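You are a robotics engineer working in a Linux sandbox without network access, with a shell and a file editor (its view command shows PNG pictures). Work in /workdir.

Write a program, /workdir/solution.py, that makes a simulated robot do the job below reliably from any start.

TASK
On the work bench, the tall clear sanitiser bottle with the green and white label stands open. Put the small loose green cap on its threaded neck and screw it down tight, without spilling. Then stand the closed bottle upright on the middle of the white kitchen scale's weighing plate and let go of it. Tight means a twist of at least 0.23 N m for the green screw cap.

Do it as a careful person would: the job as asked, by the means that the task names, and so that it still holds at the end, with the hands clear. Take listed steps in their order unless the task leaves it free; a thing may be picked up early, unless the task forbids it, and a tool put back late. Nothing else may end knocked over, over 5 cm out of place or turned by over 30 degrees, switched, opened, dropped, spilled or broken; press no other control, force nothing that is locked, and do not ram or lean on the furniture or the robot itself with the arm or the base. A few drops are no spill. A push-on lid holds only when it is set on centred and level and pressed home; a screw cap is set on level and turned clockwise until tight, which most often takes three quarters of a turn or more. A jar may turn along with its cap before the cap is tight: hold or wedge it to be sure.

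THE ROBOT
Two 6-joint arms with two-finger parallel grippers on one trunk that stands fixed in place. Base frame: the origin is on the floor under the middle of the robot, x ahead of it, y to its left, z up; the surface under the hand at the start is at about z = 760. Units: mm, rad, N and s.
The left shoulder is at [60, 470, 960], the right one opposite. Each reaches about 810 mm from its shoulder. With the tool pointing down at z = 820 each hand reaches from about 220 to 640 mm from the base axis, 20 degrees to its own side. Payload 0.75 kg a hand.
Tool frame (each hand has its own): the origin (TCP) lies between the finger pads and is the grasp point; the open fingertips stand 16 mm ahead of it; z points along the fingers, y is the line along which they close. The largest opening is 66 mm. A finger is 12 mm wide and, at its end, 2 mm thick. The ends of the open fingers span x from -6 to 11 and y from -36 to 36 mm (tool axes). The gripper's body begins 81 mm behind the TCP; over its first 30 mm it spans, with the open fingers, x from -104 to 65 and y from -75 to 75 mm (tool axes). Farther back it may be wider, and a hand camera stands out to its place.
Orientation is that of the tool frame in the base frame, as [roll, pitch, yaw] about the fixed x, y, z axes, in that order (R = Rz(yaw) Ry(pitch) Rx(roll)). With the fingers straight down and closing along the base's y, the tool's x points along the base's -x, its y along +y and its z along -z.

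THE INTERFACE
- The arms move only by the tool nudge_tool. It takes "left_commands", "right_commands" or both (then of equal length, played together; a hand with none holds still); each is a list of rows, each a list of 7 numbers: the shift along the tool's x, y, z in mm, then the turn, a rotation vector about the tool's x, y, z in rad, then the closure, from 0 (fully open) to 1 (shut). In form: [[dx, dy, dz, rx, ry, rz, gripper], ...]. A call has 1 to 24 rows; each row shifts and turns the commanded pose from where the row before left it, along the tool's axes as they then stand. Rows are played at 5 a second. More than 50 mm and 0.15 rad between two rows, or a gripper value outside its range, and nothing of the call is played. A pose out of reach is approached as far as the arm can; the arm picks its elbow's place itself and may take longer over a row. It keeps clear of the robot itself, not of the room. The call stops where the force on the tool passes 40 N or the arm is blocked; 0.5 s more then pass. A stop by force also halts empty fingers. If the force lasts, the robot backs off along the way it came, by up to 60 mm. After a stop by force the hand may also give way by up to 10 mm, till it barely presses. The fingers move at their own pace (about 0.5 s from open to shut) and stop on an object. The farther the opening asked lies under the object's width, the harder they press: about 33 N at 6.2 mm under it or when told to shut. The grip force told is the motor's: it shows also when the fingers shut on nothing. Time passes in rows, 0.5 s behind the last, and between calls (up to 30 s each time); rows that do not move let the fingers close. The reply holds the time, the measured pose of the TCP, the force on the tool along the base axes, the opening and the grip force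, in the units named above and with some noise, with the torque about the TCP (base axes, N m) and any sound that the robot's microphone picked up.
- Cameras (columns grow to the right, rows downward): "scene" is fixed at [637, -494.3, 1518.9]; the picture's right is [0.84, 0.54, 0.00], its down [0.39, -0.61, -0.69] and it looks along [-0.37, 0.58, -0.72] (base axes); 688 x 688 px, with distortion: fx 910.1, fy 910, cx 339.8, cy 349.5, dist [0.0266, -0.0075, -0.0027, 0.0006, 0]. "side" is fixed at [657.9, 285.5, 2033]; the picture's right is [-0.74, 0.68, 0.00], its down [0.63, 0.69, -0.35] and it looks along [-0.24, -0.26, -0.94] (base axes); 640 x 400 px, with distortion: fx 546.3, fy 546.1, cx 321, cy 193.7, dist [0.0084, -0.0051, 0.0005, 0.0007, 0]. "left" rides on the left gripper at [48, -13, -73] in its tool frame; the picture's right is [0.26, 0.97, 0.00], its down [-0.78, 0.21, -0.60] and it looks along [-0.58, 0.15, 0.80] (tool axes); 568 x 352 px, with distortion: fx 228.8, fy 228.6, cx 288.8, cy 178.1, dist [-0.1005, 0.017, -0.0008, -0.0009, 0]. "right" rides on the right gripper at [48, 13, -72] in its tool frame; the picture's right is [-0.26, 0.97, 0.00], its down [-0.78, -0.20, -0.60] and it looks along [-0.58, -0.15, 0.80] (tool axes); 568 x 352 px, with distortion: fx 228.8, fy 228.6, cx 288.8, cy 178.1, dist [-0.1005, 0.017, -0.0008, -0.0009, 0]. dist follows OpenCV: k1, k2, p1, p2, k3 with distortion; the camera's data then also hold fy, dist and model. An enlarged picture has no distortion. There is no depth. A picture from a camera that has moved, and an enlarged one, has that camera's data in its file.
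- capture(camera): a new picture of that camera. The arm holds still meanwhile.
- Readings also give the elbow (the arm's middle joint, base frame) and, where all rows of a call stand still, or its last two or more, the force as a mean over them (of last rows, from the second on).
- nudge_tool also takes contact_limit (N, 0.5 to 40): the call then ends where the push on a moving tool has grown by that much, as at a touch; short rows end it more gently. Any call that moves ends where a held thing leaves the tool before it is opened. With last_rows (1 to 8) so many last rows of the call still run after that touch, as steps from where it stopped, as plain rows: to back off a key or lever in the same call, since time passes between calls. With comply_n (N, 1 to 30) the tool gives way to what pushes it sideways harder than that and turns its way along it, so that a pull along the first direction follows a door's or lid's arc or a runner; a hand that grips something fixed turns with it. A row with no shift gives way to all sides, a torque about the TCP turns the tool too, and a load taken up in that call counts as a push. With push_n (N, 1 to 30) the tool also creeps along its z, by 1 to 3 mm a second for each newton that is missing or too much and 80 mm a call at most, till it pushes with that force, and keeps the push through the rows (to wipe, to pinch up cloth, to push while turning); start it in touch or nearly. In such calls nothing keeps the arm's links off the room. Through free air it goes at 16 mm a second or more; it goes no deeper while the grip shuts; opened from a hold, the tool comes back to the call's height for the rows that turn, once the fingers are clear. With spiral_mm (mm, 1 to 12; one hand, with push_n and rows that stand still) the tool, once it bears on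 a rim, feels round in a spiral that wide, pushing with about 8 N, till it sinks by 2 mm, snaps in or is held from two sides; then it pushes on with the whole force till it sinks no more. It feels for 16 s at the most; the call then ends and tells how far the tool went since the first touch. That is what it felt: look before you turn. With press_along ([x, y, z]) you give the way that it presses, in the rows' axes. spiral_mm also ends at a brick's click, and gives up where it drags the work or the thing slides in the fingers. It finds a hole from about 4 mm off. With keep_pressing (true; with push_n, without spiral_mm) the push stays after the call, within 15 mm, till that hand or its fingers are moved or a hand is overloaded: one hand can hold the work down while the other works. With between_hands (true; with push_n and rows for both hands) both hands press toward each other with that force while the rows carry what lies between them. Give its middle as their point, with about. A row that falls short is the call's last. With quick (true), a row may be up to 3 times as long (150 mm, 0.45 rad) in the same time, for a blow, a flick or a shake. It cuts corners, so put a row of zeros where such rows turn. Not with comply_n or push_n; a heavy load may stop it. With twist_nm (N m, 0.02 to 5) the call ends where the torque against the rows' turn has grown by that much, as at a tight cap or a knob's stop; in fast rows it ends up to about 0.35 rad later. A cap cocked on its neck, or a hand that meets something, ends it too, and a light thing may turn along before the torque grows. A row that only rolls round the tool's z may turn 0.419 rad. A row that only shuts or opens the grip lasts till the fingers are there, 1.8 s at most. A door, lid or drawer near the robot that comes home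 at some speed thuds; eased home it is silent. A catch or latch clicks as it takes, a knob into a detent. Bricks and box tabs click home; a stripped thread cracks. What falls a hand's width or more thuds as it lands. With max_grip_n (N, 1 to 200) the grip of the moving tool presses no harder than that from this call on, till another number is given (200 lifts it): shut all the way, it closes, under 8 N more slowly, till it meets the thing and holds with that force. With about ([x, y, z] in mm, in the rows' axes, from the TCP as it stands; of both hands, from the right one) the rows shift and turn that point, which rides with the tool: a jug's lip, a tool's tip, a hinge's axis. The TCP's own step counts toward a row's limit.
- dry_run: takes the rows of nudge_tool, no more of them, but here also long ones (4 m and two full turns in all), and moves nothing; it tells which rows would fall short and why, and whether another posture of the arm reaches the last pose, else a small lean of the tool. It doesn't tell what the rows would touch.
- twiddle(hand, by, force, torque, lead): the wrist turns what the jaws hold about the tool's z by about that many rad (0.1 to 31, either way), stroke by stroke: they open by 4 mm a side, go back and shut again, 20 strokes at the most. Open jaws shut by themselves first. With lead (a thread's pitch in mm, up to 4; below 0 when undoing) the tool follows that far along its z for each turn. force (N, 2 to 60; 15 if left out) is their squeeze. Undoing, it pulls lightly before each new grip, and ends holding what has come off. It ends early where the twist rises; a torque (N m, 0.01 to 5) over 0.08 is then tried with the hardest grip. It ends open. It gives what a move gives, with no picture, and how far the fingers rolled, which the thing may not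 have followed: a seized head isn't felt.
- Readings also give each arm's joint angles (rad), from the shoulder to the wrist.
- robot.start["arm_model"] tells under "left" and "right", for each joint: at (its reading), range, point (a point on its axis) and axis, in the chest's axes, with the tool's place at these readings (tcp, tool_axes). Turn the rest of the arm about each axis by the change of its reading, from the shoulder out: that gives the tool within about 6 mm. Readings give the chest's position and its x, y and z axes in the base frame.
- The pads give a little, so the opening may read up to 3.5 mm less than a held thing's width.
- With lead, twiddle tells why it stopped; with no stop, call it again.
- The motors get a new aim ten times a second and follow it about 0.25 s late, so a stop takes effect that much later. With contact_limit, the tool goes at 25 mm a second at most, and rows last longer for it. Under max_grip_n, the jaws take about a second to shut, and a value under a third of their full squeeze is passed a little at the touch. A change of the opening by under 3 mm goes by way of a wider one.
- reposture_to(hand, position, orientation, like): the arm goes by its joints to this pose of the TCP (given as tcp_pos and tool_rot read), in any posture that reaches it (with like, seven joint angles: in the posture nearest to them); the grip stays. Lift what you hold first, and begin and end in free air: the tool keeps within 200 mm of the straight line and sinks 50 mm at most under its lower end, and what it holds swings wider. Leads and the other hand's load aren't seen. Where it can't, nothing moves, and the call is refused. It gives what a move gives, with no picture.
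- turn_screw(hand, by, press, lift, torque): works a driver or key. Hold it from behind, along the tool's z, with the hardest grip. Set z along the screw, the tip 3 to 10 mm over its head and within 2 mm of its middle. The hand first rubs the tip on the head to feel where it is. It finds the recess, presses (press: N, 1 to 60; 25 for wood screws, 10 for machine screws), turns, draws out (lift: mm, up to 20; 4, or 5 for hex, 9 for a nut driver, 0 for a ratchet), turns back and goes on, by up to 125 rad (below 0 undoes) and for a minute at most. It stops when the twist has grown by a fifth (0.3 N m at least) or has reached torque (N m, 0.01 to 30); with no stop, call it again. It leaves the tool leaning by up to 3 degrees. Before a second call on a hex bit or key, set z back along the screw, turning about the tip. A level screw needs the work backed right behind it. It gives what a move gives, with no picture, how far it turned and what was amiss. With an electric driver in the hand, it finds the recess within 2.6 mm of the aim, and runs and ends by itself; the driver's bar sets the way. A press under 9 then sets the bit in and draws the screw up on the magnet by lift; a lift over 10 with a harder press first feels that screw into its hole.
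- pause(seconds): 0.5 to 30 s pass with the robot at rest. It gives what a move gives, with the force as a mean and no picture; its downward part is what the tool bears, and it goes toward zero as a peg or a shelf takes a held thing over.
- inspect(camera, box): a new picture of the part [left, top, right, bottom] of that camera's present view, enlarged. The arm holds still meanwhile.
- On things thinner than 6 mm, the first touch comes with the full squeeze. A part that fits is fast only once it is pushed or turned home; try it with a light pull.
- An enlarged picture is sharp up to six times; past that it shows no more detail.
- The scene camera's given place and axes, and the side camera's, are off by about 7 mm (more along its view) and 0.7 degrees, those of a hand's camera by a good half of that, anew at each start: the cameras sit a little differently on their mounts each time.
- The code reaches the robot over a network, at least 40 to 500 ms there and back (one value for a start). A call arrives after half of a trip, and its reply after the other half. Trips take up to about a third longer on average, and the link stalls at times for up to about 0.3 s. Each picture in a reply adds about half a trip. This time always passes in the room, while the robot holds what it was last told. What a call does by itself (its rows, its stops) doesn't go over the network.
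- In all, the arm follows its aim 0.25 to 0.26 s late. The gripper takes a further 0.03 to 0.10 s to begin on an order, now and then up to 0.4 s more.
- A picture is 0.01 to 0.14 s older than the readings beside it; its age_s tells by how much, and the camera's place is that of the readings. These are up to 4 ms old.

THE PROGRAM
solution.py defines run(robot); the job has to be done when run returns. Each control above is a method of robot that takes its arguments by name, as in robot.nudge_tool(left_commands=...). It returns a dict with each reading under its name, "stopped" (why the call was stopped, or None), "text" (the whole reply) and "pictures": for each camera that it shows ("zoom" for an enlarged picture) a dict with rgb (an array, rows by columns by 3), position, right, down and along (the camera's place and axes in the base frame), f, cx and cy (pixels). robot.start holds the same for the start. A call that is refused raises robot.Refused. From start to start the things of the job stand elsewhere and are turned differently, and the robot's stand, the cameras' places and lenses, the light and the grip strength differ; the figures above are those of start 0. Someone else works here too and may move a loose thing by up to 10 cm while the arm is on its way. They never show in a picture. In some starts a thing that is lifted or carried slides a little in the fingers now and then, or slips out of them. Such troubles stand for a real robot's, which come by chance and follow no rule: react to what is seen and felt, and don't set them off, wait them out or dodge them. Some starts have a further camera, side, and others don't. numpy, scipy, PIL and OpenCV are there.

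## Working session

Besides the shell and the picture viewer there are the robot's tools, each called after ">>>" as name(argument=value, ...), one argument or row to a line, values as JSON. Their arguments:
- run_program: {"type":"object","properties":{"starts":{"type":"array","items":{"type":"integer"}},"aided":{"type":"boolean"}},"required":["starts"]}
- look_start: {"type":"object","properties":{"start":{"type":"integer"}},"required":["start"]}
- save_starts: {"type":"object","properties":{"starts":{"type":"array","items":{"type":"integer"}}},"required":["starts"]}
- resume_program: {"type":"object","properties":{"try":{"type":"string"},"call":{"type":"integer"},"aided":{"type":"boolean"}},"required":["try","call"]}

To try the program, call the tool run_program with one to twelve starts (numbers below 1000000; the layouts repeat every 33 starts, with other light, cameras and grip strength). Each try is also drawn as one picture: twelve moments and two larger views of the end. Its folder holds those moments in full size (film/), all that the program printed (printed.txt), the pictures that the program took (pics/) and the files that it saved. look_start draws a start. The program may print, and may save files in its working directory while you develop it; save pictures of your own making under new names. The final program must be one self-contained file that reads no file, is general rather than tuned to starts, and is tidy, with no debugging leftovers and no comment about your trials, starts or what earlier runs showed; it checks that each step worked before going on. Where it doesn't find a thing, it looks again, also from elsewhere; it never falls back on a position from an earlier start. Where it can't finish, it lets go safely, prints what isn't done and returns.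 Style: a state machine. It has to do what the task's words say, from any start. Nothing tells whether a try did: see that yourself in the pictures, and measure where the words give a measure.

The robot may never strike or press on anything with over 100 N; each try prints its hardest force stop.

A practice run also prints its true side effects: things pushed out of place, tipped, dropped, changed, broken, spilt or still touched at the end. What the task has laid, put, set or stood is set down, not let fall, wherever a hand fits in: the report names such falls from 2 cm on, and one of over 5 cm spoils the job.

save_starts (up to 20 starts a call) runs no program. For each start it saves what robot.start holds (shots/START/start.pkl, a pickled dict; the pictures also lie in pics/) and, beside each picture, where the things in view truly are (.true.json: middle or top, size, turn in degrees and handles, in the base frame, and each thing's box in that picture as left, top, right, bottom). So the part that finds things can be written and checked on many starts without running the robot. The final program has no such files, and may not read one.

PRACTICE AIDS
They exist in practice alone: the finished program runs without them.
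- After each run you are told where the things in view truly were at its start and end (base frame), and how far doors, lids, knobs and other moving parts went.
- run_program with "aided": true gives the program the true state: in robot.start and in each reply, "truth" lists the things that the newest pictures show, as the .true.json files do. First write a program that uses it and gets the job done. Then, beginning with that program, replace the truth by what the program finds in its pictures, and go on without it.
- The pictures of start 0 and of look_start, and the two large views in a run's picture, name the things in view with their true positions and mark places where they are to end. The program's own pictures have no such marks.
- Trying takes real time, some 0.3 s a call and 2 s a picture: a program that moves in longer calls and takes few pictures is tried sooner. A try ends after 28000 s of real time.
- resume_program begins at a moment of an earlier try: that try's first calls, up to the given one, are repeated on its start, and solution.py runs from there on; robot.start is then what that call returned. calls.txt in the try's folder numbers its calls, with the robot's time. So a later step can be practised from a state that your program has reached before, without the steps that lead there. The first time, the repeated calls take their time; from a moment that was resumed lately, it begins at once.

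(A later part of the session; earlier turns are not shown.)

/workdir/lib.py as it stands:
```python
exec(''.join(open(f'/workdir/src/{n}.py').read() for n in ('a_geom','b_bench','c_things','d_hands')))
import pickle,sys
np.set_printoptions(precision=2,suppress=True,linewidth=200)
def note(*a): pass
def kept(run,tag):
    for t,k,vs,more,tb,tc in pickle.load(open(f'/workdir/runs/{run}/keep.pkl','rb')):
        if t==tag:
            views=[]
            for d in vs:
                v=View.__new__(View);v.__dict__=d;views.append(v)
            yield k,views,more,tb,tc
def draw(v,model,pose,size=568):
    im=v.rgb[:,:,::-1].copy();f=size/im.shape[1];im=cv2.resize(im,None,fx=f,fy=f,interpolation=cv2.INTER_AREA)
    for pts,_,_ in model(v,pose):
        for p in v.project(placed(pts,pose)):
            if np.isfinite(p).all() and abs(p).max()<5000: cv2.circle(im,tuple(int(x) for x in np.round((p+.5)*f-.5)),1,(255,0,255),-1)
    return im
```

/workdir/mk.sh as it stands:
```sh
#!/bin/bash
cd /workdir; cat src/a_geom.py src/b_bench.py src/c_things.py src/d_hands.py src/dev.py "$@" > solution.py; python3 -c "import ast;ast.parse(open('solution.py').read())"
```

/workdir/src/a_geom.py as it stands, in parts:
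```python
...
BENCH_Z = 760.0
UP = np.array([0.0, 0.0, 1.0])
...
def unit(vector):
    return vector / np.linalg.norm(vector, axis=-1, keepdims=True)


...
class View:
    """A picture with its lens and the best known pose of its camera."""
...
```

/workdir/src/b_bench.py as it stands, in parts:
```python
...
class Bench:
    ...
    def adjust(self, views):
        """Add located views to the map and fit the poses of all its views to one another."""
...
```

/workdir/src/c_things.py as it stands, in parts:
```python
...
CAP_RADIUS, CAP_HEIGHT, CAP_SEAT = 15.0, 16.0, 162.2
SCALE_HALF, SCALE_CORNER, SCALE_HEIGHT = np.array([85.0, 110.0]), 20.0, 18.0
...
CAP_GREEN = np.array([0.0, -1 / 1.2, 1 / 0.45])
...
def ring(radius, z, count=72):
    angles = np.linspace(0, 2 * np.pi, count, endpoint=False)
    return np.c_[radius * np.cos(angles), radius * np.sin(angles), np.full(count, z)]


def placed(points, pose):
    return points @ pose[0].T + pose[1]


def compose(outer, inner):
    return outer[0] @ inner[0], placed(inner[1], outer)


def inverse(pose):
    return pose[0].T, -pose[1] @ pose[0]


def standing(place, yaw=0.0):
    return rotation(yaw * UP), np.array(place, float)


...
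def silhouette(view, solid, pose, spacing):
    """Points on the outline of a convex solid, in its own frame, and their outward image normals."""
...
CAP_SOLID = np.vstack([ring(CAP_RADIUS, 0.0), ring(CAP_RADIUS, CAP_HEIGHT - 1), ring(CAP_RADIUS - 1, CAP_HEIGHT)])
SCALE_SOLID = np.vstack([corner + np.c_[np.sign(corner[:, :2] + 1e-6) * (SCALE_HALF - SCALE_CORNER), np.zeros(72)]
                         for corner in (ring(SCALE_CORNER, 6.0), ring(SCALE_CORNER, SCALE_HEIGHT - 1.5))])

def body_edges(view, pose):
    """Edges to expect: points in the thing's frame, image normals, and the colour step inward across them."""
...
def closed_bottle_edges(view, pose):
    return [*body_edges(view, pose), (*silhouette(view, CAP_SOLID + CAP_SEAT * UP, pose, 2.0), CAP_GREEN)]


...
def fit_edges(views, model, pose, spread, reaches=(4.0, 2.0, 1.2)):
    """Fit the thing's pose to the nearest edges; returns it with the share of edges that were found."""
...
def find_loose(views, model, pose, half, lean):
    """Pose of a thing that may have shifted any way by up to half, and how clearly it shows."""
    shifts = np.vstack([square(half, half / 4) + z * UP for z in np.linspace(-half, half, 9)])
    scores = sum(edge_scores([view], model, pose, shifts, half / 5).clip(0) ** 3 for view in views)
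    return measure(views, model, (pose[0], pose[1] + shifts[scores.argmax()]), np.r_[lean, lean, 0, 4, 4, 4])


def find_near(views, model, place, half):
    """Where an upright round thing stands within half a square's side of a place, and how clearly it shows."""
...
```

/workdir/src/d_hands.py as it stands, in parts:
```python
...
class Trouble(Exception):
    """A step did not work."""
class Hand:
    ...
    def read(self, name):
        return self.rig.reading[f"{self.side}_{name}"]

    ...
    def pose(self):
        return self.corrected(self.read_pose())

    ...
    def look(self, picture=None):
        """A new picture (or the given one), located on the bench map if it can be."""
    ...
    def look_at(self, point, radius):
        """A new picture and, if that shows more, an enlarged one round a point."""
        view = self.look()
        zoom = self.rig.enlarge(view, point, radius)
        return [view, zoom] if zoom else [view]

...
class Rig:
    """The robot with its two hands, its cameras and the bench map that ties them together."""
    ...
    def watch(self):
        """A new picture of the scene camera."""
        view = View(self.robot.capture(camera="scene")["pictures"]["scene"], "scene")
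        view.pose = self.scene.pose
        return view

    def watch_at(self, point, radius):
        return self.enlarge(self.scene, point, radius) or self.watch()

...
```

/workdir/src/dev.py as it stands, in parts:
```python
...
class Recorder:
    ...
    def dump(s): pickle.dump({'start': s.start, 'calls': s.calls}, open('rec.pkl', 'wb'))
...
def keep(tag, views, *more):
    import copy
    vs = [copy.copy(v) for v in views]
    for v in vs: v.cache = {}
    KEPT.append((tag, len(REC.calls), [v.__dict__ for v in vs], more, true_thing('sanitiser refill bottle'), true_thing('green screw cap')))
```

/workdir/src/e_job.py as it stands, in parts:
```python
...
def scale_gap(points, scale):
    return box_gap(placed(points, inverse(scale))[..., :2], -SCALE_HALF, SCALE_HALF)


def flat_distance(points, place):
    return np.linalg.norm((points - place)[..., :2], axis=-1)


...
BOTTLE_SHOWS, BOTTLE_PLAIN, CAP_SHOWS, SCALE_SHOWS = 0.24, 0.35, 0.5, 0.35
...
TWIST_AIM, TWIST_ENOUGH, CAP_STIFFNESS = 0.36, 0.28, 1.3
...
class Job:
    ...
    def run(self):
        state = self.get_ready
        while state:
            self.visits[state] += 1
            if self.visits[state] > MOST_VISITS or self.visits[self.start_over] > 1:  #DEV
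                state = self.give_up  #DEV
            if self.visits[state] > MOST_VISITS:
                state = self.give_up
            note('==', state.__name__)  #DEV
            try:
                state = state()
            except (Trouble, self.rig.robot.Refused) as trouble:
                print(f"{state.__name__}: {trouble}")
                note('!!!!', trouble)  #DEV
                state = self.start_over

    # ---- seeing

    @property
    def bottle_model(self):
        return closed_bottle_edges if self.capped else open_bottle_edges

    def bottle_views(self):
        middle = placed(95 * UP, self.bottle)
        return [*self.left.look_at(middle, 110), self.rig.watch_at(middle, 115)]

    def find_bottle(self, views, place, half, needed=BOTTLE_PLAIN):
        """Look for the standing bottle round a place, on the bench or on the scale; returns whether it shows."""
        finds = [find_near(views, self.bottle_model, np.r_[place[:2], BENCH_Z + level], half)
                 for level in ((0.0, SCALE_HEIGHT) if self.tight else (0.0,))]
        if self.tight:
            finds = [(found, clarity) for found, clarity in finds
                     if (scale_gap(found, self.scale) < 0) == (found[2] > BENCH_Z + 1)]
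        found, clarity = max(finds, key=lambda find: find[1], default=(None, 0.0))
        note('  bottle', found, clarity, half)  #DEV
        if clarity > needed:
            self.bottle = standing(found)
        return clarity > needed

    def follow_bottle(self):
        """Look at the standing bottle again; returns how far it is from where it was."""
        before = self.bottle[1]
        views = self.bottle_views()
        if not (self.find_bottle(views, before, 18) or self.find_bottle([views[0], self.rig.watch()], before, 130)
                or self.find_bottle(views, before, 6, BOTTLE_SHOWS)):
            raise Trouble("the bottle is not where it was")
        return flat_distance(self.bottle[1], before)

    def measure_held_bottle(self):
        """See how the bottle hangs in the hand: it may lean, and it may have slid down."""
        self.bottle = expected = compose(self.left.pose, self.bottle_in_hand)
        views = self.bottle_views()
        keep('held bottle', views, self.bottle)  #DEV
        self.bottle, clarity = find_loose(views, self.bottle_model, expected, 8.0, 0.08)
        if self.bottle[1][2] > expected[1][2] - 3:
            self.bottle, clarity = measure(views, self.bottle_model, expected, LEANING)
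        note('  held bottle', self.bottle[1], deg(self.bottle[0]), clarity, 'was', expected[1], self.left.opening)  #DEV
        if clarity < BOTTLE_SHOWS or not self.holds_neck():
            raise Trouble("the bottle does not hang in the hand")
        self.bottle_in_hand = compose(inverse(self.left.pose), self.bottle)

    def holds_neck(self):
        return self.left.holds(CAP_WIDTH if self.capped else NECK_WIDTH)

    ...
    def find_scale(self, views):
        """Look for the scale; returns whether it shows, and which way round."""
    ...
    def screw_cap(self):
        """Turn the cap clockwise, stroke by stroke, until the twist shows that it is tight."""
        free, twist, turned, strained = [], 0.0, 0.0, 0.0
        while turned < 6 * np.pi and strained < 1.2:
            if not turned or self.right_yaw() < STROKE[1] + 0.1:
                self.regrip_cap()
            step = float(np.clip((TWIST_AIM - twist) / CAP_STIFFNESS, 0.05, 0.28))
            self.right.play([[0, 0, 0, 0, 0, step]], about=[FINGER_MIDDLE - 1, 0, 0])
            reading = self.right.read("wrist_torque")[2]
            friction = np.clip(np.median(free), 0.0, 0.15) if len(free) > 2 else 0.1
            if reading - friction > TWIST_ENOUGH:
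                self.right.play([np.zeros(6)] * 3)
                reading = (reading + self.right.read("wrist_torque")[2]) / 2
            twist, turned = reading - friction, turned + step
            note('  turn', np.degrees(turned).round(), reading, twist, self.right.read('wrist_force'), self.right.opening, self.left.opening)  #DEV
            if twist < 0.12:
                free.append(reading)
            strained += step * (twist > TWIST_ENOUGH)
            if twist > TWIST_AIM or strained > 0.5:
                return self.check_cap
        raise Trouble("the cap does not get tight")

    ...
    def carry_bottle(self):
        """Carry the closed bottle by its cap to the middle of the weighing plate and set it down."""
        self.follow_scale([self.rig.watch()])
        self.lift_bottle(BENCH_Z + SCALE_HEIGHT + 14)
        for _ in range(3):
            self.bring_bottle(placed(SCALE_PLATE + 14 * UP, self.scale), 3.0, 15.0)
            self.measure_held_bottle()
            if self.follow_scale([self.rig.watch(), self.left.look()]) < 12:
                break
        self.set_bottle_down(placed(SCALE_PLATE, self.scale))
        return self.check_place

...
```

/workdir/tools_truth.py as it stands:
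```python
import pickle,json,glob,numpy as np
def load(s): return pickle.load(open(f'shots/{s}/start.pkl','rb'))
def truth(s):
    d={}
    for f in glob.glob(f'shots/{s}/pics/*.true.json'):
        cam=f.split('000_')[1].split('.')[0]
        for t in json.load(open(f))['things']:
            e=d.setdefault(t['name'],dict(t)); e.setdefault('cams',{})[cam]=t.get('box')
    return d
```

View /workdir/v/a.png

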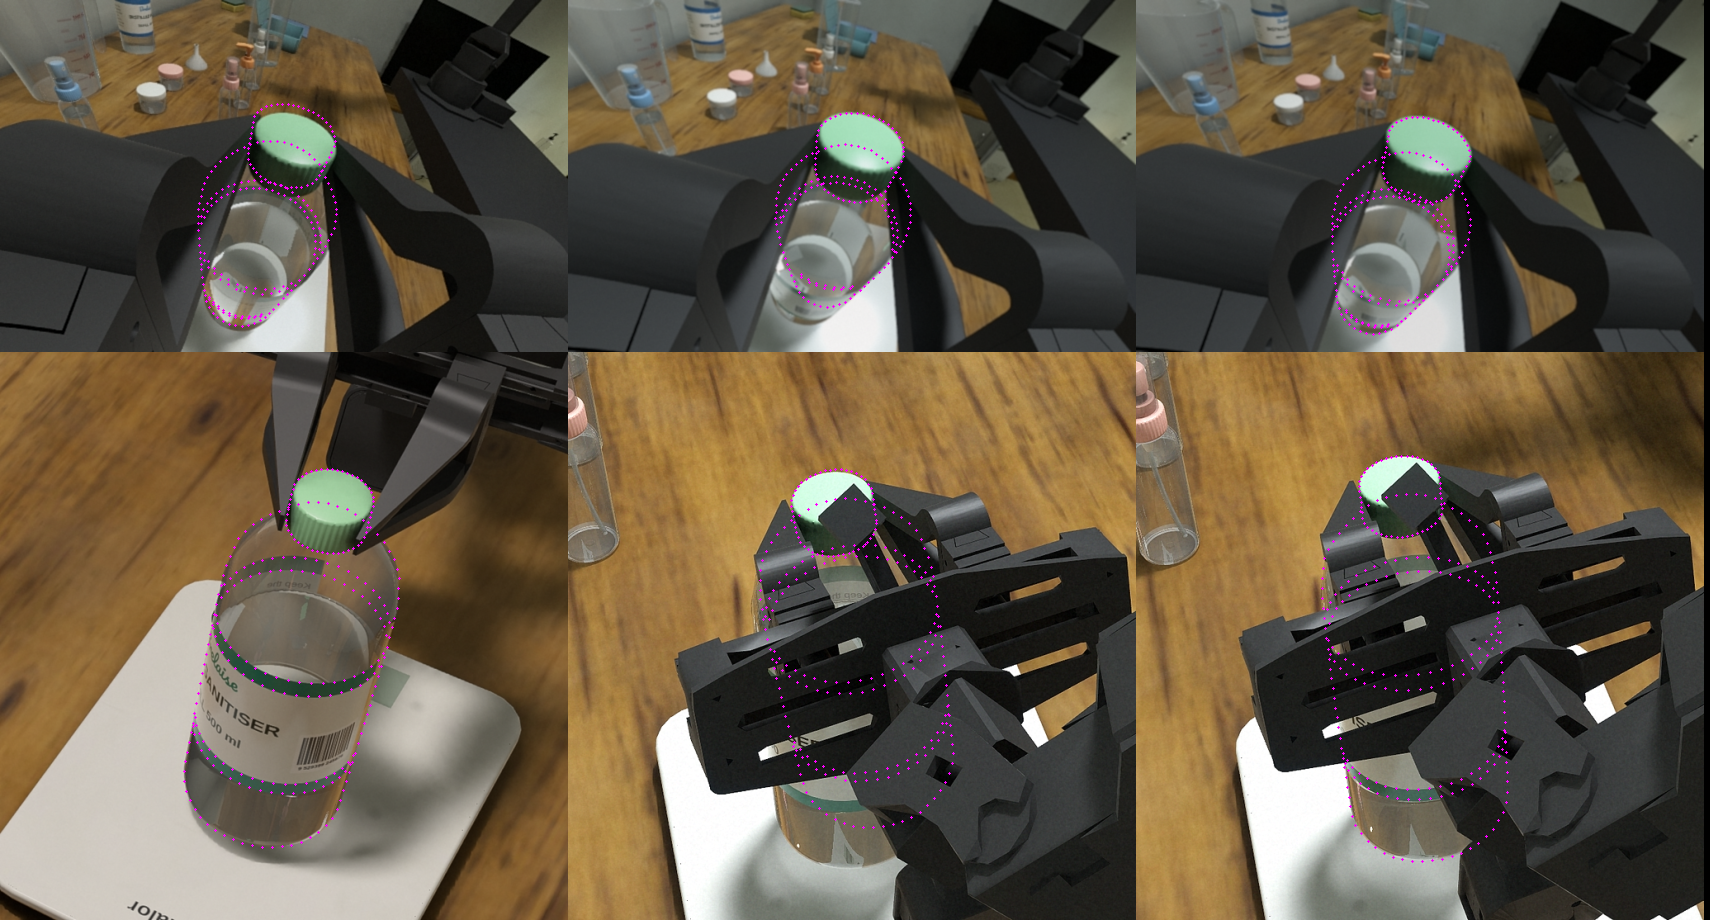

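```bash
cd /workdir; export OMP_NUM_THREADS=1; cat > t_scale.py <<'E'
exec(open('lib.py').read())
from tools_truth import *
class Rb: pass
sets=[]
for s in range(0,40,2):
    r=Rb();r.start=load(s);rig=Rig(r);T=truth(s)
    vs=[h.look(r.start['pictures'][h.side]) for h in (rig.right,rig.left)];rig.bench.adjust([v for v in vs if v.located])
    S,sh,dk=find_scale(rig.bench.views)
    for v in rig.bench.views: v.cache={}
    sets.append((s,rig.scene.__dict__,vs[1].__dict__,S))
pickle.dump(sets,open('scalesets.pkl','wb'))
E
python3 t_scale.py; cat > t_scale2.py <<'E'
exec(open('lib.py').read())
sets=pickle.load(open('scalesets.pkl','rb'))
def V(d): v=View.__new__(View);v.__dict__=d;return v
for lo,hi,dh in ((6,16.5,0),(10,17,0),(13,17.5,0),(13,17.5,-1),(16,18,-1),(16,18,-2),(13,17.5,-2),(10,17,-1)):
    SCALE_SOLID=np.vstack([c+np.c_[np.sign(c[:,:2]+1e-6)*(SCALE_HALF+dh-SCALE_CORNER),np.zeros(72)] for c in (ring(SCALE_CORNER,lo),ring(SCALE_CORNER,hi))])
    D=[]
    for s,a,b,S in sets:
        a,b=V(a),V(b);sp=np.r_[0,0,.05,5,5,0]
        pa,sa=fit_edges([a],scale_edges,S,sp,(6.,3.));pb,sb=fit_edges([b],scale_edges,S,sp,(6.,3.))
        w=unit((S[1]-a.pose[1])[:2]);d=(pa[1]-pb[1])[:2];D.append([d@w,np.linalg.norm(d),sa,sb])
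    print(lo,hi,dh,np.median(D,0),np.min(D,0)[2:],np.max(D,0)[1])
E
python3 t_scale2.py
```

```text
Traceback (most recent call last):
  File "/workdir/t_scale.py", line 7, in <module>
    vs=[h.look(r.start['pictures'][h.side]) for h in (rig.right,rig.left)];rig.bench.adjust([v for v in vs if v.located])
        ~~~~~~^^^^^^^^^^^^^^^^^^^^^^^^^^^^^
  File "<string>", line 737, in look
NameError: name 'deg' is not defined
Traceback (most recent call last):
  File "/workdir/t_scale2.py", line 2, in <module>
    sets=pickle.load(open('scalesets.pkl','rb'))
                     ~~~~^^^^^^^^^^^^^^^^^^^^^^
FileNotFoundError: [Errno 2] No such file or directory: 'scalesets.pkl'
```

```bash
cd /workdir; export OMP_NUM_THREADS=1; echo 'def deg(R): return np.degrees(rotation_vector(R))' >> lib.py; python3 t_scale.py; python3 t_scale2.py
```

```text
6 16.5 0 [4.69 5.48 0.75 0.93] [0.52 0.8 ] 8.987703597116447
10 17 0 [1.98 2.53 0.98 0.95] [0.53 0.77] 3.7630653520870827
13 17.5 0 [0.12 0.83 0.98 0.95] [0.75 0.79] 2.5871915706783932
13 17.5 -1 [-1.29  1.92  0.68  0.83] [0.48 0.54] 5.753751158000763
16 18 -1 [-3.16  3.73  0.53  0.79] [0.46 0.53] 6.268799708722326
16 18 -2 [-4.6   6.16  0.5   0.55] [0.47 0.46] 9.304817804931416
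13 17.5 -2 [-3.83  4.7   0.5   0.58] [0.32 0.52] 8.997246315586438
10 17 -1 [0.81 2.18 0.81 0.81] [0.6  0.58] 4.638487082504501
```

```bash
cd /workdir; python3 - <<'E'
p='src/c_things.py';s=open(p).read()
s=s.replace('(ring(SCALE_CORNER, 6.0), ring(SCALE_CORNER, SCALE_HEIGHT - 1.5))','(ring(SCALE_CORNER, SCALE_HEIGHT - 5), ring(SCALE_CORNER, SCALE_HEIGHT - 0.5))')
s=s.replace('''    return [*body_edges(view, pose), (*silhouette(view, CAP_SOLID + CAP_SEAT * UP, pose, 2.0), CAP_GREEN)]''','''    """Only the cap: the clear body hardly shows against the white scale."""
    return [(*silhouette(view, CAP_SOLID + CAP_SEAT * UP, pose, 1.5), CAP_GREEN)]''')
open(p,'w').write(s)
p='src/e_job.py';s=open(p).read()
a=s.index('    @property\n    def bottle_model');b=s.index('    def holds_neck(')
s=s[:a]+'''    def bottle_views(self):
        middle = placed(95 * UP, self.bottle)
        return [*self.left.look_at(middle, 110), self.rig.watch_at(middle, 115)]

    def find_bottle(self, views, place, half, needed=BOTTLE_PLAIN):
        """Look for the standing bottle round a place; returns whether it shows. Closed, it may be on the scale."""
        found, clarity = None, 0.0
        if self.tight:
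            needed = CAP_SHOWS
            for level in (0.0, SCALE_HEIGHT):
                foot, shows = find_near(views, closed_bottle_edges, np.r_[place[:2], BENCH_Z + level], half)
                if shows > clarity and (scale_gap(foot, self.scale) < 0) == (level > 0):
                    found, clarity = foot, shows
        else:
            found, clarity = find_near(views, open_bottle_edges, np.r_[place[:2], BENCH_Z], half)
        note('  bottle', found, clarity, half)  #DEV
        if clarity > needed:
            self.bottle = standing(found)
        return clarity > needed

    def follow_bottle(self):
        """Look at the standing bottle again; returns how far it is from where it was."""
        before = self.bottle[1]
        views = self.bottle_views()
        keep('follow', views, self.bottle)  #DEV
        if not (self.find_bottle(views, before, 18) or self.find_bottle([views[0], self.rig.watch()], before, 130)
                or self.find_bottle(views, before, 6, BOTTLE_SHOWS)):
            raise Trouble("the bottle is not where it was")
        return flat_distance(self.bottle[1], before)

    def check_held_bottle(self):
        """Feel that the bottle is still in the hand and, if it is closed, see how far it has slid."""
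        view = self.left.look()
        self.bottle = compose(self.left.pose, self.bottle_in_hand)
        keep('held bottle', [view], self.bottle)  #DEV
        if not self.holds_neck():
            raise Trouble("the bottle is not in the hand")
        if self.tight:
            self.bottle, clarity = find_loose([view], closed_bottle_edges, standing(self.bottle[1]), 8.0, 0.0)
            note('  held bottle', self.bottle[1], clarity, 'was', compose(self.left.pose, self.bottle_in_hand)[1], self.left.opening)  #DEV
            if clarity > 0.3:
                self.bottle_in_hand = compose(inverse(self.left.pose), self.bottle)

'''+s[b:]
s=s.replace('measure_held_bottle','check_held_bottle').replace('self.bottle_model','open_bottle_edges')
s=s.replace('BENCH_Z + SCALE_HEIGHT + 14','BENCH_Z + SCALE_HEIGHT + 17').replace('SCALE_PLATE + 14 * UP','SCALE_PLATE + 17 * UP')
s=s.replace('''        free, twist, turned, strained = [], 0.0, 0.0, 0.0
''','''        free, twist, turned, strained, firm = [], 0.0, 0.0, 0.0, 0
''').replace('''            if twist > TWIST_AIM or strained > 0.5:''','''            firm = firm + 1 if twist > TWIST_AIM - 0.04 else 0
            if (firm >= 2 and twist > TWIST_AIM) or firm >= 3 or strained > 0.5:''')
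s=s.replace('self.visits[self.start_over] > 1','self.visits[self.start_over] > 3')
open(p,'w').write(s)
E
./mk.sh src/e_job.py
```

```text
(no output)
```

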